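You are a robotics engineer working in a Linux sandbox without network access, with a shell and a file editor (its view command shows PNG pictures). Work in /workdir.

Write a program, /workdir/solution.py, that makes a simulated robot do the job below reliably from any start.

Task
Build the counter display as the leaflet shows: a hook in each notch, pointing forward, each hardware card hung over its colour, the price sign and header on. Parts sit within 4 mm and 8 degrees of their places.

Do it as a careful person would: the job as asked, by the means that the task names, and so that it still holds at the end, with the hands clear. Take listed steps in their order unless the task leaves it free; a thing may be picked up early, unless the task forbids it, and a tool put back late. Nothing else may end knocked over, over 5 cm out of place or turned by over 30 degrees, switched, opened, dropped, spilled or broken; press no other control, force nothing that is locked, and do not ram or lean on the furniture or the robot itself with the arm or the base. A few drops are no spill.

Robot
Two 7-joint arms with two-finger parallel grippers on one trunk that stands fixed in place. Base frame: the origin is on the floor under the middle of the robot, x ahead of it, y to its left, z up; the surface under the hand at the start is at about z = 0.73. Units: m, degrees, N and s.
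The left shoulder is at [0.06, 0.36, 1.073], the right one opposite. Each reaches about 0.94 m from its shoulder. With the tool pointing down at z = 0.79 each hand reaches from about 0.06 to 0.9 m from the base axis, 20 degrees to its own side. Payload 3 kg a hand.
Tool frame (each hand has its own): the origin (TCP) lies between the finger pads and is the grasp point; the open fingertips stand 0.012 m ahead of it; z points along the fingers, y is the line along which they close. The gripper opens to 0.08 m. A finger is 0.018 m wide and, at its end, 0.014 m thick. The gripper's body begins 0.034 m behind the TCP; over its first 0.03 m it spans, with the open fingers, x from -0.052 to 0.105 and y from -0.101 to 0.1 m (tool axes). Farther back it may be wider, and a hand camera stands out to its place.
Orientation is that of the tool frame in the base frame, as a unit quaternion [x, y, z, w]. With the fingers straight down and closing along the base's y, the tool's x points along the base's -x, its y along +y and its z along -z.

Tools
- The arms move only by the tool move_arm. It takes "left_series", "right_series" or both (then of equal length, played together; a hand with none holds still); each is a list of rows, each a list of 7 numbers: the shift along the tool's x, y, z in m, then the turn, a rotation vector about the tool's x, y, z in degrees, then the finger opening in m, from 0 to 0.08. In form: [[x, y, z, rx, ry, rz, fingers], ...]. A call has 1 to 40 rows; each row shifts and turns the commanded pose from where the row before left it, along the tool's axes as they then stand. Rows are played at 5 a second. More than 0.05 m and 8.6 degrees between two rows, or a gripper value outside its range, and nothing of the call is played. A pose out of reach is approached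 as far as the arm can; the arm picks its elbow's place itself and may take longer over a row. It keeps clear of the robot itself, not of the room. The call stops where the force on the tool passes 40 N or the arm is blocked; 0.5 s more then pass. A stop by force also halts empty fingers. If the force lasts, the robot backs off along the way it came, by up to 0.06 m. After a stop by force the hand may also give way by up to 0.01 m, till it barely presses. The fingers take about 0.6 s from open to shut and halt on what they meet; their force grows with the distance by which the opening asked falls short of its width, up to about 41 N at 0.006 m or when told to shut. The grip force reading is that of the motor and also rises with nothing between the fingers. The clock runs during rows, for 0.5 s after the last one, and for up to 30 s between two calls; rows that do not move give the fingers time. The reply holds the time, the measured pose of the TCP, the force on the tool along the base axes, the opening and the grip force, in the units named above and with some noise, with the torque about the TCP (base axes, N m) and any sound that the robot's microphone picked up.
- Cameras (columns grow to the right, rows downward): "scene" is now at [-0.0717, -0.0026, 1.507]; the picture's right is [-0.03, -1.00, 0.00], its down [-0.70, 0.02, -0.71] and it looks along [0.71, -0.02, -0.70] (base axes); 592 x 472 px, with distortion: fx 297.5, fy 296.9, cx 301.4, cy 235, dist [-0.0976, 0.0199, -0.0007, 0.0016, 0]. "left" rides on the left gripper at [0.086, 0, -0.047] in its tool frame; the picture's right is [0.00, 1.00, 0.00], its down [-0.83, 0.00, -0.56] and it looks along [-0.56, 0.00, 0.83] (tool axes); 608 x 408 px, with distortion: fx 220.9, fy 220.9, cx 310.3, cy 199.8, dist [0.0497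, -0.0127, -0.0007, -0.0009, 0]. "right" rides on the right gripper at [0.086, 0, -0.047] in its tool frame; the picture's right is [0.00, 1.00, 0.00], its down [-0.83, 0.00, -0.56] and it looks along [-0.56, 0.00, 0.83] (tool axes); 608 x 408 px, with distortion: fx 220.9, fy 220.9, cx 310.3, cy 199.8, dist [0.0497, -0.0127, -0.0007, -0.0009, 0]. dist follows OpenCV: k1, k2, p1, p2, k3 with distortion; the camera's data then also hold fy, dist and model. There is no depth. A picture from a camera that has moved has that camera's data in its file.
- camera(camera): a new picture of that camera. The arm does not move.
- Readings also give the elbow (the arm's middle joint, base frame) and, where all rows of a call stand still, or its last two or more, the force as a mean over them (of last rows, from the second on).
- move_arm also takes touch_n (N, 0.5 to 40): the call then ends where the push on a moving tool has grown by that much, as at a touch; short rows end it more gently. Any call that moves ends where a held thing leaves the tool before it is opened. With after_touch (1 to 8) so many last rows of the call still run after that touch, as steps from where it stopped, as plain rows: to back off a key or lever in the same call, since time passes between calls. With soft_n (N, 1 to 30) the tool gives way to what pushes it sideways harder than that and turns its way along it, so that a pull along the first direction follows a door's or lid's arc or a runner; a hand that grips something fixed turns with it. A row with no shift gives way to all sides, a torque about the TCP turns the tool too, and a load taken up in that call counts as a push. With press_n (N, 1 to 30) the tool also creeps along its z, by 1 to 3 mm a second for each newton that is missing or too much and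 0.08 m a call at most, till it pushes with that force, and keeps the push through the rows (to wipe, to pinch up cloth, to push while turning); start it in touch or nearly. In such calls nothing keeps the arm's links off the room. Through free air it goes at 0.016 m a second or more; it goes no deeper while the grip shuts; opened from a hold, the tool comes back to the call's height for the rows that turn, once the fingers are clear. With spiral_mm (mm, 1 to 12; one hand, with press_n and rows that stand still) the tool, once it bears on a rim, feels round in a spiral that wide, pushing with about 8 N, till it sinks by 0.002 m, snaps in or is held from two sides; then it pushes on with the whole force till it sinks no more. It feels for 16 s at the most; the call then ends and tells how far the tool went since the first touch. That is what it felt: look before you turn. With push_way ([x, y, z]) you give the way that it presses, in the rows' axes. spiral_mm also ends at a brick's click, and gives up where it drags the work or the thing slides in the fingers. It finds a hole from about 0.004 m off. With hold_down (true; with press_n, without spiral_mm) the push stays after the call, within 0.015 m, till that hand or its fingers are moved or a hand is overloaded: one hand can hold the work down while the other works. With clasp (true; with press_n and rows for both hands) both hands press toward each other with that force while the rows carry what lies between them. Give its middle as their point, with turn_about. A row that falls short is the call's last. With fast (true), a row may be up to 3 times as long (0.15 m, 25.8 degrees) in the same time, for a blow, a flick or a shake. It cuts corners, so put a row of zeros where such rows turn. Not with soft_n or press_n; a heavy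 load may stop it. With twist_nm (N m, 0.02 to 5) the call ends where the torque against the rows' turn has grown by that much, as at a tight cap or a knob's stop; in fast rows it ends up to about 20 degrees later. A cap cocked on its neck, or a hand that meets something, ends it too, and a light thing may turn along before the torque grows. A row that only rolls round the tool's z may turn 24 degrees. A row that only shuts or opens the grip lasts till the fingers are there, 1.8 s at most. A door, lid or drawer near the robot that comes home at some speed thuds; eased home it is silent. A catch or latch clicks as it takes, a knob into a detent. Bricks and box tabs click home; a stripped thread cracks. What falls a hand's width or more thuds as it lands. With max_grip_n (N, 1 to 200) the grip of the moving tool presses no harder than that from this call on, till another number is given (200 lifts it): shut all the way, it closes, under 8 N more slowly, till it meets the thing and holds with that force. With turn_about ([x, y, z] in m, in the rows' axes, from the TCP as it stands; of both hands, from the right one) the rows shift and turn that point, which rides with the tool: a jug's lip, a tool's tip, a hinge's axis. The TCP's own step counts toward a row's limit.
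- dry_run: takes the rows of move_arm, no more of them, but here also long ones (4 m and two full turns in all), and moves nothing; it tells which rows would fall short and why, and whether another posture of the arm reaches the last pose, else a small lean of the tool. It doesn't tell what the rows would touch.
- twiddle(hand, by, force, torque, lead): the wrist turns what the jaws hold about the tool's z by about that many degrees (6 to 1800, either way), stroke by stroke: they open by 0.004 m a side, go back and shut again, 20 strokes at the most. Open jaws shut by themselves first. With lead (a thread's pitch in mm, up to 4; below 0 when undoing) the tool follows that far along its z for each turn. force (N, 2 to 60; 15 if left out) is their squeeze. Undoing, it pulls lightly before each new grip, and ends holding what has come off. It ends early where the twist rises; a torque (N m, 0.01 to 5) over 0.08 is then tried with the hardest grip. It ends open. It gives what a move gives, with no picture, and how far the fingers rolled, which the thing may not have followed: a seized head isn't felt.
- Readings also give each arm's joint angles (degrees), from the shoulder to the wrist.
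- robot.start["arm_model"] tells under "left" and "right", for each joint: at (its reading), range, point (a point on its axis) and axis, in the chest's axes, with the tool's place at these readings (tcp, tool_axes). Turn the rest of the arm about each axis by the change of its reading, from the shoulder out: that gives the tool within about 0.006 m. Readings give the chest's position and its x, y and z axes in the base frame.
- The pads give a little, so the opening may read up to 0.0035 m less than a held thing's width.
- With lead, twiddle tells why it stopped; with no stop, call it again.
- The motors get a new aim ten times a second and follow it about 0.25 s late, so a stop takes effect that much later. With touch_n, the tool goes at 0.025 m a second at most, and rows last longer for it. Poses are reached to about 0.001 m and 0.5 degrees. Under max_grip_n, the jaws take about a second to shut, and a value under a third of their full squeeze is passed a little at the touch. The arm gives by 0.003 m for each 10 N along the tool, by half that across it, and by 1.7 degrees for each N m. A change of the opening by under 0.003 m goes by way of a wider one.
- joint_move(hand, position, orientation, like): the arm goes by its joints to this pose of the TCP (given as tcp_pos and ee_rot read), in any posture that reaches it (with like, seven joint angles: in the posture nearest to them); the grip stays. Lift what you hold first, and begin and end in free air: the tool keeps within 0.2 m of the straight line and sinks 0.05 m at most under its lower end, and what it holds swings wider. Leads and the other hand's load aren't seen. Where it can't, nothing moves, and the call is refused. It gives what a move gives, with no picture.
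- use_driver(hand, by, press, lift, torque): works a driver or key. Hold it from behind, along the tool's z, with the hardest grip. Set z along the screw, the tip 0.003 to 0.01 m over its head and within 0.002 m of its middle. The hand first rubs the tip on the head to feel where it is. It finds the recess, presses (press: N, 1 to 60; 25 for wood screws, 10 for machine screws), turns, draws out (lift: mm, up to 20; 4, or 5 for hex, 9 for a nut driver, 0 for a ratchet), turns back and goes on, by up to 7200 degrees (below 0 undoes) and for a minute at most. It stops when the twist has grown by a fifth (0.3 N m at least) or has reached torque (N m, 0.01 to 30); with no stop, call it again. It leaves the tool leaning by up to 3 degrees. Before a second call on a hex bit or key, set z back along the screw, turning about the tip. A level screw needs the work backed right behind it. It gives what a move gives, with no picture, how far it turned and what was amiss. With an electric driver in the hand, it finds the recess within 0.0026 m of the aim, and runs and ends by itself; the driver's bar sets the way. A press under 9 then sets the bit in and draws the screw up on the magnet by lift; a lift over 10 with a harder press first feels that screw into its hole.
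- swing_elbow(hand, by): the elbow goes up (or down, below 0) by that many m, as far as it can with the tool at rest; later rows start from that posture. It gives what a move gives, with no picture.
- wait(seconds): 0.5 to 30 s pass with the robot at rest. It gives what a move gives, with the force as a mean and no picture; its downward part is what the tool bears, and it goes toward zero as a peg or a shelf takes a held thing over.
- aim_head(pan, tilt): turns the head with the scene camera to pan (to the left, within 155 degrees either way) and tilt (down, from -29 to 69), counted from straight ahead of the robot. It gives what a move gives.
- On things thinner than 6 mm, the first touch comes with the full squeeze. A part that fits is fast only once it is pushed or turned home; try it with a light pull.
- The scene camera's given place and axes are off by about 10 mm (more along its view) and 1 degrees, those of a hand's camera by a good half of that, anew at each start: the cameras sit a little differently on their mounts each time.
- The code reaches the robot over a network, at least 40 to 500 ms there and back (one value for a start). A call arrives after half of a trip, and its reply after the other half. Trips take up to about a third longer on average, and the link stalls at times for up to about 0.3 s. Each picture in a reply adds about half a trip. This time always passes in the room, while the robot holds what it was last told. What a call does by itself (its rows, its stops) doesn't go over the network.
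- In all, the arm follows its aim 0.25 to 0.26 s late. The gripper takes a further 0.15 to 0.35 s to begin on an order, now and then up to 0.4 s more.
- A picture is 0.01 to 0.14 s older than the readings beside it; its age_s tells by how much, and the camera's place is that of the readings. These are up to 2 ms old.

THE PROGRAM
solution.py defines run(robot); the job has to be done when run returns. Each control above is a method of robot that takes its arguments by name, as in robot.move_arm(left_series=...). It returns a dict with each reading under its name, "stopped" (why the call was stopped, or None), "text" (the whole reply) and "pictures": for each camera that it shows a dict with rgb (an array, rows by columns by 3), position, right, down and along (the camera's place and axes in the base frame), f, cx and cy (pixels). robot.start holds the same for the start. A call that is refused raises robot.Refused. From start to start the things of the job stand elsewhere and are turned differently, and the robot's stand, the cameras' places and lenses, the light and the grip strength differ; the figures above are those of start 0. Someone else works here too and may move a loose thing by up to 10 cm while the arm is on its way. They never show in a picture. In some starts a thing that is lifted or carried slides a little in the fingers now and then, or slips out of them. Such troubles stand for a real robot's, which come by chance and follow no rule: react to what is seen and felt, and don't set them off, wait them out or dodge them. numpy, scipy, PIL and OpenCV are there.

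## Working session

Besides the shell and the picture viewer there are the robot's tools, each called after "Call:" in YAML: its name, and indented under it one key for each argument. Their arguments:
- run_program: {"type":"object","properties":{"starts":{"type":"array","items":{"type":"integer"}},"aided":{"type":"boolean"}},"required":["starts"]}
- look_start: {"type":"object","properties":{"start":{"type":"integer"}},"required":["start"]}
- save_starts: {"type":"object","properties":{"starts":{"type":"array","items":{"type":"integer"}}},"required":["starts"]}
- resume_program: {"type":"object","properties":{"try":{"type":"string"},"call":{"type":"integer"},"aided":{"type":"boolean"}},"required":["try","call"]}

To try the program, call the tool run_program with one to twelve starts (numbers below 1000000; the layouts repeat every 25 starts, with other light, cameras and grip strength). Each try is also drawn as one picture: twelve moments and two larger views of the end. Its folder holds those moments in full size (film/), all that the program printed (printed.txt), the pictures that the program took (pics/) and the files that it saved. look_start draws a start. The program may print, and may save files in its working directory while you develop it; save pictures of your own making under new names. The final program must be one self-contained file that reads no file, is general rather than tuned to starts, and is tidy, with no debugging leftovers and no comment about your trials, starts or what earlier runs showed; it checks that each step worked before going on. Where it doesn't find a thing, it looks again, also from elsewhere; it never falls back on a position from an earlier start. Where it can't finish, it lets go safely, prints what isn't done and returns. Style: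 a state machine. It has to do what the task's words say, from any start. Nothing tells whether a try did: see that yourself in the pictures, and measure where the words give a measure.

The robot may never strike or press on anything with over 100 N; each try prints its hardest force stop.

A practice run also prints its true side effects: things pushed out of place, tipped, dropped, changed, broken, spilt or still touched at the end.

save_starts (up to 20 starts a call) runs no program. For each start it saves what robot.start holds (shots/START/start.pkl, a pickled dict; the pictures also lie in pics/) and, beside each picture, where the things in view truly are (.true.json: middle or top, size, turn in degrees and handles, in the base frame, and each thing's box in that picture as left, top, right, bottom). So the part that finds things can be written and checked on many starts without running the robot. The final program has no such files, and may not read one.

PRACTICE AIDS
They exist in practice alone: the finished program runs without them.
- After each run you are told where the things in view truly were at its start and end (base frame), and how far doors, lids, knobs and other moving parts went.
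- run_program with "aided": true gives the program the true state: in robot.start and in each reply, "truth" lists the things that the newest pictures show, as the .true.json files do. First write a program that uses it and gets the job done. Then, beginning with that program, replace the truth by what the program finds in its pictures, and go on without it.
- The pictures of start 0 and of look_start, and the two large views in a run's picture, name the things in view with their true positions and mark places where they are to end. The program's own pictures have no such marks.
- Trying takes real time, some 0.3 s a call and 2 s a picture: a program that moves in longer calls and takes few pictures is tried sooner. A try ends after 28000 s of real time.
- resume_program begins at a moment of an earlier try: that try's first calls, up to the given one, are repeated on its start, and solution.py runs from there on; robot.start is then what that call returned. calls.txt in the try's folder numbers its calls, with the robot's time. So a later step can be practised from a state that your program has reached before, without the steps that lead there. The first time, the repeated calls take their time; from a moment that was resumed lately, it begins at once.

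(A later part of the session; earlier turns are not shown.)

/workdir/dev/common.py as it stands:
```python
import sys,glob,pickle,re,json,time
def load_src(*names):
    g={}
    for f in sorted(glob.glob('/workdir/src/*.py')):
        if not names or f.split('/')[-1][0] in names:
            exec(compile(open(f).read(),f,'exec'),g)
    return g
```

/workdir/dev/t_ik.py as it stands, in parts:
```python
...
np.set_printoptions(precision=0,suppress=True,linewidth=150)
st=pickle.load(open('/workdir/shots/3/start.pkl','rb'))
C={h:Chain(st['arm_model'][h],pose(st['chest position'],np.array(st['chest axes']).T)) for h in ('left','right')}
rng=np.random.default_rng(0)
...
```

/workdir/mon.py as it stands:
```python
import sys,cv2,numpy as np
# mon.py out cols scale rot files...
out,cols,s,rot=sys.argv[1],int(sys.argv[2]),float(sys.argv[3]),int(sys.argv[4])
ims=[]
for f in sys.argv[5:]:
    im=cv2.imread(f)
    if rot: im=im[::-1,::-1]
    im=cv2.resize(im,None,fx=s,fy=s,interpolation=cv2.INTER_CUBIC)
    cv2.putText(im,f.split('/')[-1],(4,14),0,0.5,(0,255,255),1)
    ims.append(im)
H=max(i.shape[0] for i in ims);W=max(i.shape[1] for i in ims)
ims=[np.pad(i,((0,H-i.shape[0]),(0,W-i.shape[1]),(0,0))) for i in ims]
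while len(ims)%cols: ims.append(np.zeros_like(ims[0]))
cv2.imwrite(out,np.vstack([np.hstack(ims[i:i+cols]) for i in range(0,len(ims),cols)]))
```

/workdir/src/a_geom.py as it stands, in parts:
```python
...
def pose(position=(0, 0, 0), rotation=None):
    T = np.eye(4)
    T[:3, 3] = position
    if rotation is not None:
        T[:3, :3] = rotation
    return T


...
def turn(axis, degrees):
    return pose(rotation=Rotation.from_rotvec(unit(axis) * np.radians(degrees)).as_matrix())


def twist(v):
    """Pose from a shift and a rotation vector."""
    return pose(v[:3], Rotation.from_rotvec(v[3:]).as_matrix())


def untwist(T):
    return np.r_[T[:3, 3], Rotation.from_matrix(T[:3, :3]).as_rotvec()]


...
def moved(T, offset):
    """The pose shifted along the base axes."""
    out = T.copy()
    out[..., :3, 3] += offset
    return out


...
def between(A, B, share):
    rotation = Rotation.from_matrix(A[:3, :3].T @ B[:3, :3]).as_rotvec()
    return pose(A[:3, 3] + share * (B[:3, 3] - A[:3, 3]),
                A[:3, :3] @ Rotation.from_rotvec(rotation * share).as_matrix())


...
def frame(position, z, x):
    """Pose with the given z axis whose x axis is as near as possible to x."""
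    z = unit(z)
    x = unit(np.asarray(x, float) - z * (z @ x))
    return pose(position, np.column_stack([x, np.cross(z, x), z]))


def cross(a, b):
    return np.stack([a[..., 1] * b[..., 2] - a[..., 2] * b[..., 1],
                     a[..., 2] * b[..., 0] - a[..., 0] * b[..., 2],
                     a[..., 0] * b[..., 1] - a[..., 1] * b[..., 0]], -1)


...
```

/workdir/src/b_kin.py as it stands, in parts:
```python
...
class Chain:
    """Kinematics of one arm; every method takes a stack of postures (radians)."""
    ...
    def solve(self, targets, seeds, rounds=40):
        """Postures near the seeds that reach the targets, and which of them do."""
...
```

```bash
cd /workdir; cat > dev/explib.py <<'E'
import sys; sys.path.insert(0,'/workdir/dev')
from common import *
globals().update(load_src('a','b'))
def tool(p,pitch=0,yaw=0,roll=0): return pose(p)@turn(Z,yaw)@turn(Y,-pitch)@turn(Y,180)@turn(Z,roll)
CAM=frame((0.086,0,-0.047),(-0.5619,0,0.8272),(0,1,0))
def viewpose(target,dist,pitch,yaw,lean=0):
    T=turn(Z,yaw)@turn(X,lean)@tool((0,0,0),pitch)
    c=T@CAM
    return moved(T,np.array(target)-dist*c[:3,2]-c[:3,3])
class Ex:
    def __init__(s,robot):
        s.robot=robot; s.r=robot.start; s.log=[]; s.t0=time.time()
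        st=pickle.load(open('/workdir/shots/3/start.pkl','rb'))
        s.C={h:Chain(st['arm_model'][h],pose(st['chest position'],np.array(st['chest axes']).T)) for h in ('left','right')}
        s.cmd={h:s.T(h) for h in s.C}; s.g={h:s.r[h+'_grip_width'] for h in s.C}
        s.g={h:min(0.08,max(0,v)) for h,v in s.g.items()}
    def T(s,h): return pose(s.r[h+'_tcp_pos'],Rotation.from_quat(s.r[h+'_ee_rot']).as_matrix())
    def q(s,h): return np.radians(s.r[h+'_joint angles'])
    def rep(s,tag,h,T,t):
        e=untwist(inv(T)@s.T(h)); 
        print(tag,h,'t=%.1f real %.1f'%(s.r['t'],time.time()-t),'err',np.round((s.T(h)[:3,3]-T[:3,3])*1000,1),np.round(np.degrees(e[3:]),2),s.r['stopped'],s.r[h+'_joint angles'],'F',s.r[h+'_ft_force'],'w',s.r[h+'_grip_width'],s.r[h+'_grasp_force'])
    def go(s,h,T,g=None,step=0.04,still=0,**kw):
        if g is not None: s.g[h]=g
        A=s.cmd[h]; d,a=gap(A,T); n=int(max(1,np.ceil(d/step),np.ceil(a/8)))
        rows=[]
        for i in range(n):
            v=untwist(inv(between(A,T,i/n))@between(A,T,(i+1)/n))
            rows.append([*map(float,v[:3]),*map(float,np.degrees(v[3:])),s.g[h]])
        rows+=[[0,0,0,0,0,0,s.g[h]]]*still
        t=time.time(); s.r=s.robot.move_arm(**{h+'_series':rows},**kw); s.rep('go',h,T,t)
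        s.cmd[h]=T if not s.r['stopped'] else s.T(h)
    def jm(s,h,T,like=None):
        if like is None:
            Q,ok=s.C[h].solve(T,[s.q(h)],80); like=np.degrees(Q[0])
            if not ok[0]: print('no ik'); return False
        t=time.time()
        try:
            s.r=s.robot.joint_move(hand=h,position=T[:3,3].tolist(),orientation=Rotation.from_matrix(T[:3,:3]).as_quat().tolist(),like=list(map(float,like)))
        except s.robot.Refused as e:
            print('refused',e); return False
        s.rep('jm',h,T,t); print('     like',np.round(like,1)); s.cmd[h]=T; return True
    def wait(s,h,sec=0.5):
        t=time.time(); s.r=s.robot.wait(seconds=sec); s.rep('wait',h,s.cmd[h],t)
    def snap(s,h,tag=''):
        r=s.robot.camera(camera=h); s.log.append(dict(hand=h,tag=tag,pic=r['pictures'][h],truth=r.get('truth'),r={k:v for k,v in s.r.items() if k not in('pictures','truth')}))
        print('snap',len(s.log)-1,h,tag)
    def save(s): pickle.dump(s.log,open('log.pkl','wb')); print('real total',time.time()-s.t0)
E
cat > solution.py <<'E'
import sys; sys.path.insert(0,'/workdir/dev')
from explib import *
def run(robot):
    e=Ex(robot)
    y0=[t for t in robot.start['truth'] if 'plinth' in t['name']][0]['centre'][1]
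    e.go('right',tool((0.6,-0.2,0.95),0,10)); e.wait('right'); e.wait('right')
    e.go('right',e.cmd['right']); e.go('right',moved(e.cmd['right'],(0.001,0,0)));e.go('right',moved(e.cmd['right'],(0.0,0.0005,0)));e.go('right',moved(e.cmd['right'],(0.0,0.0,-0.0005)))
    e.jm('right',tool((0.66,-0.22,0.93),10,-20)); print(e.r['text']); e.wait('right'); e.go('right',e.cmd['right'])
    if y0!=-0.03: return
    def v(h,target,dist,pitch,yaw,lean=0,tag=''):
        T=viewpose(target,dist,pitch,yaw,lean); print('tcp',np.round(T[:3,3],3))
        if T[2,3]<0.83: print('low!')
        e.go(h,T,still=1); e.snap(h,tag)
    R='right'
    v(R,(0.78,y0-0.03,0.75),0.28,0,0); v(R,(0.78,y0-0.03,0.75),0.28,0,50); v(R,(0.75,y0-0.1,0.75),0.28,-10,-50); v(R,(0.76,y0-0.08,0.75),0.26,-20,0)
    v(R,(0.76,y0-0.06,0.75),0.26,0,90); v(R,(0.78,y0-0.06,0.75),0.30,20,20)
    v(R,(0.825,y0-0.15,0.79),0.13,-10,10,tag='socket'); v(R,(0.825,y0-0.15,0.79),0.13,10,60,tag='socket')
    v(R,(0.755,y0,0.76),0.15,-10,20,tag='slot')
    v(R,(0.665,y0-0.12,0.77),0.14,-30,0,tag='bar'); v(R,(0.665,y0-0.12,0.77),0.14,-10,90,tag='bar');v(R,(0.665,y0-0.12,0.77),0.16,0,10,tag='bar')
    v(R,(0.6,y0-0.15,0.77),0.15,0,70,tag='header');v(R,(0.6,y0-0.15,0.77),0.16,10,20,tag='header')
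    v(R,(0.625,y0-0.3,0.76),0.15,-10,60,tag='price');v(R,(0.665,y0-0.3,0.75),0.13,-30,0,tag='card')
    v(R,(0.665,y0-0.3,0.75),0.16,10,-80,tag='card')
    e.go(R,tool((0.6,-0.3,1.0)))
    L='left'
    v(L,(0.78,y0+0.05,0.75),0.28,0,0); v(L,(0.76,y0+0.06,0.75),0.26,0,-45); v(L,(0.74,y0+0.08,0.75),0.28,-20,0); v(L,(0.72,y0+0.1,0.75),0.26,-10,-80);v(L,(0.68,y0+0.15,0.75),0.28,-10,45)
    v(L,(0.665,0.479,0.742),0.25,-20,0,tag='hook')
    v(L,(0.665,0.479,0.742),0.14,-20,-90,tag='hook');v(L,(0.665,0.479,0.742),0.16,15,-90,tag='hook');v(L,(0.665,0.479,0.742),0.16,10,-20,tag='hook')
    e.go(L,tool((0.55,0.25,0.9)))
    v(L,(0.515,0.172,0.738),0.13,-30,0,tag='hook');v(L,(0.515,0.172,0.738),0.16,0,-40,tag='hook')
    e.go(L,tool((0.65,0.25,1.0),20))
    v(L,(0.825,0.25,0.9),0.16,30,0,tag='post');v(L,(0.825,0.21,0.93),0.14,10,-40,tag='post')
    # the hands seen from each other
    e.go(L,tool((0.6,0.2,1.0),0)); e.go(L,tool((0.55,0.1,0.97),0,0))
    e.go(R,viewpose((0.55,0.1,1.03),0.3,45,90)); e.snap(R,'hand side')
    e.go(L,tool((0.55,0.1,0.97),0,-90)); e.snap(R,'hand back')
    e.go(L,tool((0.55,0.1,0.97),0,90)); e.snap(R,'hand front')
    e.snap('scene')
    e.go(L,tool((0.55,0.3,1.0),0,0))
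    e.go(R,tool((0.6,-0.2,1.0),0,0))
    e.jm(R,tool((0.7,-0.15,0.95),75,0,180),[48,52,-30,93,-140,30,-5]); print(e.r['text']); e.snap(R); e.snap('scene')
    e.go(R,moved(e.cmd[R],(0.05,0,-0.05))); e.go(R,moved(e.cmd[R],(0.0,0.1,0))); e.go(R,moved(e.cmd[R],(0.0,-0.2,0)))
    e.jm(R,tool((0.6,-0.2,1.0),0,0),[10,5,5,116,0,60,15])
    e.save()
E
```

```text
(no output)
```

Call:
run_program:
  starts: [3,1]
  aided: true

```text
start 3: the program ran to its end; ended at 144 s after 91 calls; force stops 0; side effects: none; picture: runs/005_start3/film.png
truly, at the start (base frame, m): display post middle [0.825, 0.21, 0.835], turned -90.0 degrees; display post middle [0.825, 0.29, 0.835], turned -90.0 degrees; display crossbar middle [0.665, -0.03, 0.76], turned -90.0 degrees; display hook middle [0.766, 0.297, 0.752], turned -172.0 degrees; display hook middle [0.665, 0.479, 0.742], turned -83.0 degrees; display hook middle [0.887, 0.476, 0.742], turned 80.0 degrees; display hook middle [0.515, 0.172, 0.738], turned -39.0 degrees; red hardware card middle [0.55, -0.371, 0.746], turned 118.0 degrees; yellow hardware card middle [0.867, -0.276, 0.747], turned 21.0 degrees; blue hardware card middle [0.665, -0.33, 0.747], turned -177.0 degrees; green hardware card middle [0.892, -0.424, 0.747], turned 155.0 degrees; price sign middle [0.625, -0.33, 0.761], turned -90.0 degrees; header sign middle [0.6, -0.03, 0.773], turned -90.0 degrees; counter display board middle [0.725, -0.03, 0.746], turned -90.0 degrees; display plinth middle [0.787, -0.03, 0.766], turned -90.0 degrees
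truly, at the end (base frame, m): display post middle [0.825, 0.21, 0.835], turned -90.0 degrees; display post middle [0.825, 0.29, 0.835], turned -90.0 degrees; display crossbar middle [0.666, -0.03, 0.76], turned -90.0 degrees; display hook middle [0.766, 0.297, 0.752], turned -172.0 degrees; display hook middle [0.665, 0.479, 0.742], turned -83.0 degrees; display hook middle [0.887, 0.476, 0.742], turned 80.0 degrees; display hook middle [0.515, 0.172, 0.738], turned -39.0 degrees; red hardware card middle [0.55, -0.371, 0.746], turned 118.0 degrees; yellow hardware card middle [0.867, -0.276, 0.747], turned 21.0 degrees; blue hardware card middle [0.665, -0.33, 0.747], turned -177.0 degrees; green hardware card middle [0.892, -0.424, 0.747], turned 155.0 degrees; price sign middle [0.625, -0.33, 0.761], turned -90.0 degrees; header sign middle [0.636, -0.031, 0.765], turned -90.0 degrees; counter display board middle [0.725, -0.03, 0.746], turned -90.0 degrees; display plinth middle [0.787, -0.03, 0.766], turned -90.0 degrees
, 22.5] F [0.4, -0.7, 0.0] w 0.0799 0.0
go right t=112.9 real 2.5 err [-29.9  28.4  -7.9] [6.97 0.09 2.2 ] None [62.7, -14.2, -35.5, 135.7, 48.6, 37.2, -93.7] F [0.2, 0.4, 0.6] w 0.0798 0.1
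snap 30 right hand side
go left t=116.5 real 1.9 err [  1.1  23.3 -13.7] [-2.51 -1.05  6.16] None [0.7, 7.7, 25.2, 128.8, -5.0, 41.6, -66.9] F [-0.3, 0.3, 0.1] w 0.0799 0.1
snap 31 right hand back
go left t=122.2 real 3.9 err [  2.3  23.  -13.9] [2.51 1.05 5.84] None [14.3, 7.3, 11.5, 128.6, -2.2, 41.5, 111.4] F [0.4, -0.4, 0.3] w 0.0799 0.1
snap 32 right hand front
snap 33 scene 
go left t=125.9 real 1.8 err [ 21.7  22.7 -16.8] [ 1.38 -2.75  6.31] None [0.6, -0.5, 3.2, 133.9, 1.9, 43.9, -3.8] F [0.5, -0.4, 0.2] w 0.0799 0.0
go right t=129.2 real 2.7 err [-35.   21.6  -5.6] [ 0.46 -3.21  6.88] None [36.7, 2.3, -16.6, 128.7, -1.5, 46.4, 28.0] F [0.4, 0.3, -0.8] w 0.0798 0.1
jm right t=133.6 real 3.9 err [ 0.  -0.3  0.1] [ 0.23  0.05 -0.11] None [54.8, 26.8, -34.9, 118.2, -148.0, 33.7, -6.3] F [0.0, -0.3, 0.2] w 0.0798 0.1
     like [  48   52  -30   93 -140   30   -5]
t: 133.6
left_tcp_pos: [0.5712, 0.3228, 0.9832]
left_ee_rot: [0.054, 0.998, -0.012, 0.023]
left_ft_force: [0.1, -0.6, 0.3]
left_ft_torque: [-0.02, 0.02, 0.0]
left_grip_width: 0.0799
left_grasp_force: 0.2
left_joint angles: [0.7, -0.6, 3.2, 134.0, 1.9, 43.9, -3.6]
left_elbow: [0.138, 0.3521, 1.3887]
right_tcp_pos: [0.7, -0.1503, 0.9501]
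right_ee_rot: [0.793, 0.002, 0.609, -0.001]
right_ft_force: [0.0, -0.3, 0.2]
right_ft_torque: [0.01, 0.02, 0.0]
right_grip_width: 0.0798
right_grasp_force: 0.1
right_joint angles: [54.8, 26.8, -34.9, 118.2, -148.0, 33.7, -6.3]
right_elbow: [0.2161, -0.2219, 1.3283]
chest position: [-0.0001, -0.0002, 1.0732]
chest axes: [[1.0, 0.0, 0.0], [0.0, 1.0, 0.0], [0.0, 0.0, 1.0]]
head pan, tilt: [3.7, 43.6]
snap 34 right 
snap 35 scene 
go right t=135.3 real 0.9 err [ 1.4  0.8 -1. ] [0.09 0.05 0.07] None [48.1, 39.6, -30.8, 105.9, -149.1, 32.6, -1.3] F [0.3, 0.3, 0.6] w 0.0798 0.0
go right t=136.6 real 1.2 err [0.9 0.5 0. ] [-0.16  0.05  0.02] None [53.5, 44.7, -30.5, 96.9, -131.3, 29.6, -14.4] F [-0.2, -0.1, 0.2] w 0.0798 0.1
go right t=139.3 real 2.2 err [-1.2  1.7  0.4] [-0.11 -0.11 -0.23] None [20.4, 30.9, -9.8, 113.9, -163.6, 39.3, -5.0] F [0.4, 0.0, -0.3] w 0.0798 0.1
jm right t=144.0 real 4.0 err [0.1 0.3 0.1] [ 0.23 -0.23 -0.  ] None [13.6, 7.1, 3.0, 120.7, -0.8, 52.1, 17.2] F [-1.2, -0.1, -0.1] w 0.0798 0.0
     like [ 10   5   5 116   0  60  15]
real total 148.49328184127808

start 1: the program ran to its end; ended at 11 s after 10 calls; force stops 0; side effects: none; picture: runs/005_start1/film.png
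truly, at the start (base frame, m): display post middle [0.825, 0.11, 0.835], turned -90.0 degrees; display post middle [0.825, 0.19, 0.835], turned -90.0 degrees; display crossbar middle [0.665, -0.13, 0.76], turned -90.0 degrees; display hook middle [0.8, 0.275, 0.752], turned -58.0 degrees; display hook middle [0.72, 0.153, 0.752], turned -105.0 degrees; display hook middle [0.666, 0.401, 0.742], turned -137.0 degrees; display hook middle [0.581, 0.172, 0.752], turned 176.0 degrees; red hardware card middle [0.665, -0.352, 0.747], turned -11.0 degrees; yellow hardware card middle [0.912, -0.348, 0.742], turned -157.0 degrees; blue hardware card middle [0.853, -0.411, 0.747], turned -20.0 degrees; green hardware card middle [0.594, -0.497, 0.747], turned 90.0 degrees; price sign middle [0.625, -0.43, 0.761], turned -90.0 degrees; header sign middle [0.575, -0.251, 0.773], turned 87.0 degrees; counter display board middle [0.725, -0.13, 0.746], turned -90.0 degrees; display plinth middle [0.787, -0.13, 0.766], turned -90.0 degrees
truly, at the end (base frame, m): display post middle [0.825, 0.11, 0.835], turned -90.0 degrees; display post middle [0.825, 0.19, 0.835], turned -90.0 degrees; display crossbar middle [0.665, -0.13, 0.76], turned -90.0 degrees; display hook middle [0.8, 0.275, 0.752], turned -58.0 degrees; display hook middle [0.72, 0.153, 0.752], turned -105.0 degrees; display hook middle [0.666, 0.401, 0.742], turned -137.0 degrees; display hook middle [0.581, 0.172, 0.752], turned 176.0 degrees; red hardware card middle [0.665, -0.352, 0.747], turned -11.0 degrees; yellow hardware card middle [0.912, -0.348, 0.742], turned -157.0 degrees; blue hardware card middle [0.853, -0.411, 0.747], turned -20.0 degrees; green hardware card middle [0.594, -0.497, 0.747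], turned 90.0 degrees; price sign middle [0.625, -0.43, 0.761], turned -90.0 degrees; header sign middle [0.575, -0.251, 0.773], turned 87.0 degrees; counter display board middle [0.725, -0.13, 0.746], turned -90.0 degrees; display plinth middle [0.787, -0.13, 0.766], turned -90.0 degrees; counter display leaflet middle [1.03, -0.057, 0.863], turned -86.0 degrees
go right t=1.2 real 1.0 err [-0.1 -0.5  0.5] [0.21 0.25 0.02] None [10.3, 11.4, 6.3, 122.8, -2.0, 46.0, 7.8] F [1.0, -0.2, 0.2] w 0.08 0.0
wait right t=2.4 real 0.8 err [-0.1 -0.7  0.7] [-0.02  0.23  0.02] None [10.2, 11.4, 6.3, 122.9, -1.8, 45.9, 7.7] F [0.3, -0.3, 0.2] w 0.08 0.0
wait right t=3.5 real 0.8 err [-0.1 -0.7  0.7] [-0.02  0.23  0.02] None [10.2, 11.4, 6.3, 122.9, -1.8, 45.9, 7.7] F [0.4, -0.6, 0.7] w 0.08 0.0
go right t=4.3 real 0.6 err [-0.1 -0.7  0.7] [-0.02  0.23  0.02] None [10.2, 11.4, 6.3, 122.9, -1.8, 45.9, 7.7] F [0.0, 0.1, -0.5] w 0.08 0.1
go right t=5.2 real 0.6 err [ 0.  -0.8  0.7] [-0.02  0.23  0.13] None [10.2, 11.5, 6.3, 122.7, -1.8, 46.0, 7.7] F [0.7, 0.2, 0.0] w 0.08 0.1
go right t=6.0 real 1.3 err [ 0.  -0.2  0.7] [0.09 0.24 0.13] None [10.3, 11.6, 6.4, 122.6, -1.8, 46.0, 7.8] F [0.5, 0.4, -0.2] w 0.08 0.1
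go right t=6.9 real 0.8 err [ 0.  -0.3  0. ] [-0.02  0.23  0.13] None [10.3, 11.7, 6.3, 122.7, -1.8, 45.9, 7.8] F [0.2, -0.9, 0.0] w 0.08 0.0
jm right t=8.5 real 1.3 err [ 0.   0.2 -0.5] [0.38 0.15 0.2 ] None [14.9, 18.4, -0.9, 118.5, -9.5, 35.3, 41.7] F [0.5, 0.0, -1.2] w 0.08 0.1
     like [ 14.3  18.4  -0.4 118.6  -9.5  35.   41.3]
t: 8.5
left_tcp_pos: [0.545, 0.1756, 0.9885]
left_ee_rot: [0.0, 1.0, 0.0, 0.0]
left_ft_force: [-0.3, -0.1, 0.3]
left_ft_torque: [0.0, -0.04, -0.02]
left_grip_width: 0.0799
left_grasp_force: 0.0
left_joint angles: [15.0, 1.0, 5.8, 130.4, -0.1, 48.6, 20.9]
left_elbow: [0.1441, 0.3281, 1.3882]
right_tcp_pos: [0.66, -0.2198, 0.9295]
right_ee_rot: [0.175, 0.981, -0.018, 0.084]
right_ft_force: [0.5, 0.0, -1.2]
right_ft_torque: [-0.01, -0.03, 0.02]
right_grip_width: 0.08
right_grasp_force: 0.1
right_joint angles: [14.9, 18.4, -0.9, 118.5, -9.5, 35.3, 41.7]
right_elbow: [0.2322, -0.3151, 1.3473]
chest position: [-0.0, -0.0001, 1.0729]
chest axes: [[1.0, 0.0, 0.0], [0.0, 1.0, 0.0001], [0.0, -0.0001, 1.0]]
head pan, tilt: [-1.9, 41.4]
wait right t=9.7 real 0.8 err [-0.1  0.2 -0.3] [0.35 0.04 0.09] None [14.8, 18.4, -0.9, 118.6, -9.6, 35.3, 41.5] F [0.2, 0.2, -0.3] w 0.08 0.0
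go right t=10.5 real 0.7 err [-0.1  0.2 -0.3] [0.35 0.04 0.09] None [14.8, 18.4, -0.9, 118.6, -9.6, 35.3, 41.5] F [0.2, -0.8, -0.3] w 0.08 0.0
```

```bash
cd /workdir; ls -la --time-style=full-iso runs/005_start3/printed.txt runs/005_start1/printed.txt runs/005_start3/solution.py runs/005_start1/solution.py; grep -E "^(go|jm|tcp|snap|low)" runs/005_start3/printed.txt | cut -c1-150 | sed -n 8,200p | grep -v "^snap" | cut -c1-140 | awk 'NR>12' | head -70; python3 - <<'E'
import pickle
L=pickle.load(open('runs/005_start3/log.pkl','rb'))
for i,l in enumerate(L):
    print(i,l['tag'],[t['centre'] for t in l['truth'] if 'header' in t['name']],end='; ')
E
```

```text
-rw-r--r-- 1 agent agent  2207 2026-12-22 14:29:46.002044855 +0000 runs/005_start1/printed.txt
-rw-r--r-- 1 agent agent  2987 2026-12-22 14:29:36.575673929 +0000 runs/005_start1/solution.py
-rw-r--r-- 1 agent agent 11150 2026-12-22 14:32:04.551772513 +0000 runs/005_start3/printed.txt
-rw-r--r-- 1 agent agent  2987 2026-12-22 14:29:35.085909539 +0000 runs/005_start3/solution.py
tcp [ 0.848 -0.176  0.847]
go right t=31.7 real 2.1 err [-27.2  -7.8   6.3] [-0.39 -2.95  6.65] None [11.9, 73.3, 3.3, 31.0, -2.6, 82.7, 10.1] F [-0.1, 0.7, 0.3] w 0.0
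tcp [ 0.826 -0.178  0.852]
go right t=34.3 real 2.2 err [-26.3  -4.8   6.5] [ 4.   -1.54  5.94] None [0.9, 48.4, 15.0, 82.5, -8.0, 39.9, -38.1] F [0.0, 0.6, -0.3] w 0.
tcp [ 0.769 -0.025  0.836]
go right t=37.0 real 2.1 err [-7.6  2.3  1.8] [ 0.25 -2.74  6.57] None [24.0, 72.9, 4.8, 34.1, -4.4, 80.4, 13.2] F [-0.2, -0.6, 0.0] w 0.079
tcp [ 0.706 -0.15   0.826]
low!
go right t=39.1 real 1.6 err [-19.8   8.6  -2.9] [-2.96 -3.23  5.74] None [12.4, 54.3, 5.9, 69.9, 5.6, 80.8, 21.3] F [-0.2, 1.1, 0.4] w 0.07
tcp [ 0.665 -0.131  0.836]
go right t=42.8 real 2.6 err [-18.7  12.6  -2.6] [1.84 0.4  6.83] None [11.9, 35.6, 13.5, 104.8, -25.8, 45.8, -41.2] F [0.6, -0.1, 0.2] w 0.
tcp [ 0.661 -0.151  0.855]
go right t=46.2 real 2.2 err [-22.7  13.6  -2.3] [ 0.72 -2.93  6.56] None [17.2, 28.7, 4.2, 113.9, -6.1, 34.9, 22.2] F [-1.0, 0.7, 0.4] w 0.
tcp [ 0.601 -0.178  0.847]
go right t=49.0 real 2.1 err [-24.   21.6  -5.5] [ 3.17 -0.72  6.75] None [5.8, 22.7, 14.9, 127.8, -15.7, 28.3, -30.1] F [0.5, -0.1, -0.3] w
tcp [ 0.582 -0.186  0.853]
go right t=51.6 real 1.8 err [-26.1  23.2  -5.6] [ 2.36 -2.88  6.37] None [20.3, 17.5, 0.1, 138.7, -13.8, 11.3, 20.1] F [-0.2, 0.4, -0.1] w 
tcp [ 0.633 -0.317  0.836]
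go right t=54.1 real 1.3 err [-39.8  16.1  -2.3] [ 1.67 -1.53  6.92] None [1.1, 22.5, 6.3, 126.7, -17.7, 36.0, -31.4] F [-0.2, 0.1, 0.2] w 0
tcp [ 0.706 -0.33   0.796]
low!
go right t=56.9 real 1.8 err [-39.8   7.9   1.5] [-2.85 -3.23  5.77] None [1.9, 46.9, 0.7, 87.1, 3.4, 72.5, 7.2] F [-0.2, -0.3, -0.1] w 0.07
tcp [ 0.662 -0.312  0.833]
go right t=60.3 real 2.5 err [-39.7  15.2  -1.4] [-1.87 -0.67  7.15] None [33.9, 27.2, -25.1, 125.4, 0.7, 28.0, 97.8] F [-0.4, -0.3, 0.9] w 
go right t=63.6 real 1.8 err [-47.4  22.7  -4.8] [ 0.23 -3.21  6.42] None [26.6, -4.1, -16.8, 136.1, -3.0, 44.8, 18.3] F [-0.9, 0.5, -0.2] w
tcp [0.709 0.02  0.935]
go left t=66.3 real 1.5 err [ 1.4 -1.9 -0.1] [0.   0.   0.11] None [20.1, 41.8, 10.5, 77.6, -8.0, 61.3, 31.7] F [-0.2, -0.4, 0.1] w 0.0799 0
tcp [0.718 0.072 0.918]
go left t=68.7 real 1.4 err [0.5 0.4 0.3] [-0.26 -0.02  0.18] None [10.2, 40.4, 17.3, 83.9, -13.4, 57.6, -14.4] F [0.6, 0.0, -0.2] w 0.0799 
tcp [0.736 0.05  0.948]
go left t=71.2 real 1.5 err [-2.5  2.4 -5.2] [-0.9  -2.6   5.78] None [19.6, 68.8, 12.0, 25.9, -4.6, 101.8, 19.2] F [-0.5, -0.5, -0.1] w 0.0
tcp [0.715 0.1   0.926]
go left t=74.6 real 2.4 err [ 2.8  4.4 -6.1] [-3.26 -1.52  5.41] None [10.5, 39.1, 16.3, 85.2, -21.8, 60.7, -51.0] F [0.0, 0.0, 0.1] w 0.079
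tcp [0.653 0.093 0.944]
go left t=79.0 real 2.6 err [ 2.  12.  -9.3] [ 1.91 -0.9   6.26] None [18.0, 26.6, 3.6, 102.0, 9.3, 53.7, 54.4] F [-0.7, -0.1, -0.4] w 0.079
tcp [0.668 0.479 0.911]
go left t=82.4 real 1.7 err [ 43.3   5.8 -12.8] [-0.79 -2.49  5.8 ] None [-8.6, 41.5, -1.6, 80.6, -2.6, 75.0, -14.9] F [1.0, -0.8, -0.1] w 0
tcp [0.665 0.449 0.804]
low!
go left t=86.0 real 1.8 err [ 44.6   5.5 -14.9] [-4.3  -1.25  4.76] None [-9.1, 41.0, 3.0, 104.0, -37.2, 34.1, -71.5] F [0.6, -0.2, -0.1] w 
tcp [0.665 0.505 0.823]
low!
go left t=88.4 real 1.2 err [ 50.2   4.9 -15. ] [-0.88 -1.04  6.33] None [-40.1, 48.1, 28.2, 94.1, -7.1, 46.4, -110.7] F [-0.3, 0.3, 0.7] w 
tcp [0.647 0.485 0.825]
low!
go left t=91.4 real 1.6 err [ 48.3   6.7 -15.5] [ 1.28 -2.86  5.82] None [-23.1, 36.8, 10.8, 111.6, 5.4, 22.5, -45.7] F [-0.3, -1.1, 0.1] w 
go left t=93.8 real 1.3 err [ 19.4  19.7 -17.3] [ 1.26 -2.64  5.85] None [5.4, 11.7, 4.4, 136.1, 0.0, 29.5, 3.9] F [-0.2, 0.4, -0.9] w 0.079
tcp [0.556 0.172 0.784]
low!
go left t=95.6 real 1.4 err [ 18.5  15.8 -15.3] [-2.1  -2.54  5.61] None [10.4, 41.0, 6.9, 104.1, 1.2, 61.9, 9.8] F [-0.1, 0.9, 0.2] w 0.079
tcp [0.512 0.175 0.823]
low!
go left t=98.2 real 1.9 err [ 16.   22.5 -16.6] [-1.06 -2.91  6.05] None [6.1, 20.8, 11.2, 139.3, -12.0, 17.6, -18.2] F [-0.4, 0.0, -0.5] w 
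go left t=100.4 real 1.5 err [ 15.4  11.7 -13.4] [ 3.31 -2.64  4.89] None [3.1, 9.3, 6.0, 128.3, -2.9, 19.6, 5.9] F [0.1, -0.9, 0.1] w 0.079
tcp [0.779 0.25  0.972]
go left t=102.1 real 1.0 err [14.9 -3.1 -7. ] [ 4.22 -2.58  4.69] None [5.1, 29.7, 3.4, 105.5, -7.0, 12.3, 8.2] F [-0.2, -0.7, -0.5] w 0.079
tcp [0.821 0.213 0.999]
go left t=104.6 real 1.4 err [11.6 -5.7 -2.5] [ 0.18 -2.71  6.03] None [-2.6, 44.3, 18.9, 69.0, -7.6, 57.5, -32.7] F [-0.7, -0.5, 0.0] w 0.0
go left t=107.5 real 2.1 err [ 12.9  16.  -12.3] [ 1.03 -2.52  5.85] None [0.1, 8.4, 14.7, 121.8, -2.2, 47.3, 10.2] F [0.0, -0.6, 0.4] w 0.0
go left t=109.6 real 1.6 err [  1.8  22.9 -14.2] [ 1.15 -2.52  5.85] None [6.9, 7.6, 19.0, 128.7, -3.7, 41.4, 22.5] F [0.4, -0.7, 0.0] w 0.0
go right t=112.9 real 2.5 err [-29.9  28.4  -7.9] [6.97 0.09 2.2 ] None [62.7, -14.2, -35.5, 135.7, 48.6, 37.2, -93.7] F [0.2, 0.4, 0.6] w 0
go left t=116.5 real 1.9 err [  1.1  23.3 -13.7] [-2.51 -1.05  6.16] None [0.7, 7.7, 25.2, 128.8, -5.0, 41.6, -66.9] F [-0.3, 0.3, 0.1] w 0.
go left t=122.2 real 3.9 err [  2.3  23.  -13.9] [2.51 1.05 5.84] None [14.3, 7.3, 11.5, 128.6, -2.2, 41.5, 111.4] F [0.4, -0.4, 0.3] w 0.07
go left t=125.9 real 1.8 err [ 21.7  22.7 -16.8] [ 1.38 -2.75  6.31] None [0.6, -0.5, 3.2, 133.9, 1.9, 43.9, -3.8] F [0.5, -0.4, 0.2] w 0.07
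go right t=129.2 real 2.7 err [-35.   21.6  -5.6] [ 0.46 -3.21  6.88] None [36.7, 2.3, -16.6, 128.7, -1.5, 46.4, 28.0] F [0.4, 0.3, -0.8] w 
jm right t=133.6 real 3.9 err [ 0.  -0.3  0.1] [ 0.23  0.05 -0.11] None [54.8, 26.8, -34.9, 118.2, -148.0, 33.7, -6.3] F [0.0, -0.3, 0.2] w 
go right t=135.3 real 0.9 err [ 1.4  0.8 -1. ] [0.09 0.05 0.07] None [48.1, 39.6, -30.8, 105.9, -149.1, 32.6, -1.3] F [0.3, 0.3, 0.6] w 0.07
go right t=136.6 real 1.2 err [0.9 0.5 0. ] [-0.16  0.05  0.02] None [53.5, 44.7, -30.5, 96.9, -131.3, 29.6, -14.4] F [-0.2, -0.1, 0.2] w 0.
go right t=139.3 real 2.2 err [-1.2  1.7  0.4] [-0.11 -0.11 -0.23] None [20.4, 30.9, -9.8, 113.9, -163.6, 39.3, -5.0] F [0.4, 0.0, -0.3] w 0
jm right t=144.0 real 4.0 err [0.1 0.3 0.1] [ 0.23 -0.23 -0.  ] None [13.6, 7.1, 3.0, 120.7, -0.8, 52.1, 17.2] F [-1.2, -0.1, -0.1] w 0.0798
0  [[0.6, -0.03, 0.773]]; 1  [[0.6, -0.03, 0.773]]; 2  [[0.6, -0.03, 0.773]]; 3  [[0.6, -0.03, 0.773]]; 4  [[0.6, -0.03, 0.773]]; 5  [[0.6, -0.03, 0.773]]; 6 socket [[0.6, -0.03, 0.773]]; 7 socket [[0.6, -0.03, 0.773]]; 8 slot [[0.6, -0.03, 0.773]]; 9 bar [[0.6, -0.03, 0.773]]; 10 bar [[0.6, -0.03, 0.773]]; 11 bar [[0.6, -0.03, 0.773]]; 12 header [[0.6, -0.03, 0.773]]; 13 header [[0.6, -0.03, 0.773]]; 14 price [[0.6, -0.03, 0.773]]; 15 card [[0.6, -0.03, 0.773]]; 16 card [[0.6, -0.03, 0.773]]; 17  [[0.6, -0.03, 0.773]]; 18  [[0.6, -0.03, 0.773]]; 19  [[0.6, -0.03, 0.773]]; 20  [[0.6, -0.03, 0.773]]; 21  [[0.6, -0.03, 0.773]]; 22 hook [[0.6, -0.03, 0.773]]; 23 hook [[0.6, -0.03, 0.773]]; 24 hook [[0.6, -0.03, 0.773]]; 25 hook [[0.6, -0.03, 0.773]]; 26 hook [[0.636, -0.031, 0.765]]; 27 hook [[0.636, -0.031, 0.765]]; 28 post [[0.636, -0.031, 0.765]]; 29 post [[0.636, -0.031, 0.765]]; 30 hand side [[0.636, -0.031, 0.765]]; 31 hand back [[0.636,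 -0.031, 0.765]]; 32 hand front [[0.636, -0.031, 0.765]]; 33  [[0.636, -0.031, 0.765]]; 34  [[0.636, -0.031, 0.765]]; 35  [[0.636, -0.031, 0.765]]; 
```

```bash
cd /workdir; cat > dev/ba.py <<'E'
from common import *
globals().update(load_src('a','b'))
from scipy.optimize import least_squares
np.set_printoptions(precision=2,suppress=True,linewidth=150)
L=pickle.load(open(sys.argv[1],'rb'))
def camT(p): return pose(p['position'],Rotation.from_matrix(np.column_stack([p['right'],p['down'],p['along']])).as_matrix())
def K(p): return np.array([[p['f'],0,p['cx']],[0,p['fy'],p['cy']],[0,0,1]])
V=[l for l in L[:26] if l['hand']!='scene']
for h in ('left','right'):
    M=[]
    for l in V:
        if l['hand']==h:
            T=pose(l['r'][h+'_tcp_pos'],Rotation.from_quat(l['r'][h+'_ee_rot']).as_matrix()); M.append(untwist(inv(T)@camT(l['pic'])))
    M=np.array(M); print(h,M.mean(0)[:3]*1000,Rotation.from_rotvec(M.mean(0)[3:]).as_matrix().T.round(4).tolist(),M.std(0)*[1000,1000,1000,57,57,57])
sift=cv2.SIFT_create(contrastThreshold=0.02,enable_precise_upscale=True)
F=[]
for l in V:
    g=cv2.cvtColor(l['pic']['rgb'],cv2.COLOR_RGB2GRAY)
    k,d=sift.detectAndCompute(g,None)
    uv=np.array([x.pt for x in k]); n=cv2.undistortPoints(uv[:,None],K(l['pic']),l['pic']['dist'])[:,0]
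    F.append((np.c_[n,np.ones(len(n))],d))
bf=cv2.BFMatcher(); P=[]
for i in range(len(V)):
    for j in range(i):
        m=[a for a,b in bf.knnMatch(F[i][1],F[j][1],k=2) if a.distance<0.7*b.distance]
        if len(m)<5: continue
        a=F[i][0][[x.queryIdx for x in m]];b=F[j][0][[x.trainIdx for x in m]]
        keep=np.linalg.norm(a-b,axis=1)>0.03
        if keep.sum(): P.append((i,j,a[keep],b[keep]))
Ts=[camT(l['pic']) for l in V]
def res(x):
    D={'left':twist(x[:6]),'right':twist(x[6:])}
    C=[T@D[l['hand']] for T,l in zip(Ts,V)]
    out=[]
    for i,j,a,b in P:
        ra=a@C[i][:3,:3].T; rb=b@C[j][:3,:3].T; t=C[j][:3,3]-C[i][:3,3]
        e=np.einsum('ij,ij->i',np.cross(t,ra),rb)
        la=(np.cross(t,ra)@C[j][:3,:3])[:,:2]; lb=(np.cross(t,rb)@C[i][:3,:3])[:,:2]
        out.append(221*e/np.sqrt((la**2).sum(1)+(lb**2).sum(1)))
    return np.concatenate(out)
x=np.zeros(12)
for s in (3,1,0.4):
    x=least_squares(res,x,loss='cauchy',f_scale=s,x_scale=0.01).x
r=res(x); print(len(r),np.median(abs(r)),(abs(r)<1).mean())
print(x.reshape(2,6)*[1000,1000,1000,57.3,57.3,57.3])
pickle.dump({'left':twist(x[:6]),'right':twist(x[6:])},open('/workdir/dev/he005.pkl','wb'))
E
cd dev; python3 ba.py ../runs/005_start3/log.pkl; cd ..; python3 - <<'E'
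import pickle,cv2,numpy as np
L=pickle.load(open('runs/005_start3/log.pkl','rb'))
for i,l in enumerate(L): cv2.imwrite(f'v/d{i:02d}.png',l['pic']['rgb'][...,::-1])
E
python3 mon.py v/a.png 2 1.6 1 v/d30.png v/d31.png v/d32.png v/d34.png
```

```text
left [ 80.25  -0.04 -39.91] [[-0.0018, 1.0, -0.0012], [-0.8265, -0.0022, -0.563], [-0.563, -0.0, 0.8265]] [0.33 0.27 0.22 0.07 0.04 0.07]
right [ 85.68  -0.39 -48.26] [[-0.001, 1.0, 0.0002], [-0.8264, -0.0007, -0.563], [-0.563, -0.0007, 0.8264]] [0.4  0.42 0.29 0.06 0.08 0.07]
10535 13.081106943140265 0.38376839107736116
[[ -1.47  -1.86 -23.93   0.57  -0.55  -0.36]
 [  7.19   7.65  -5.65   0.34   0.05   0.11]]
```

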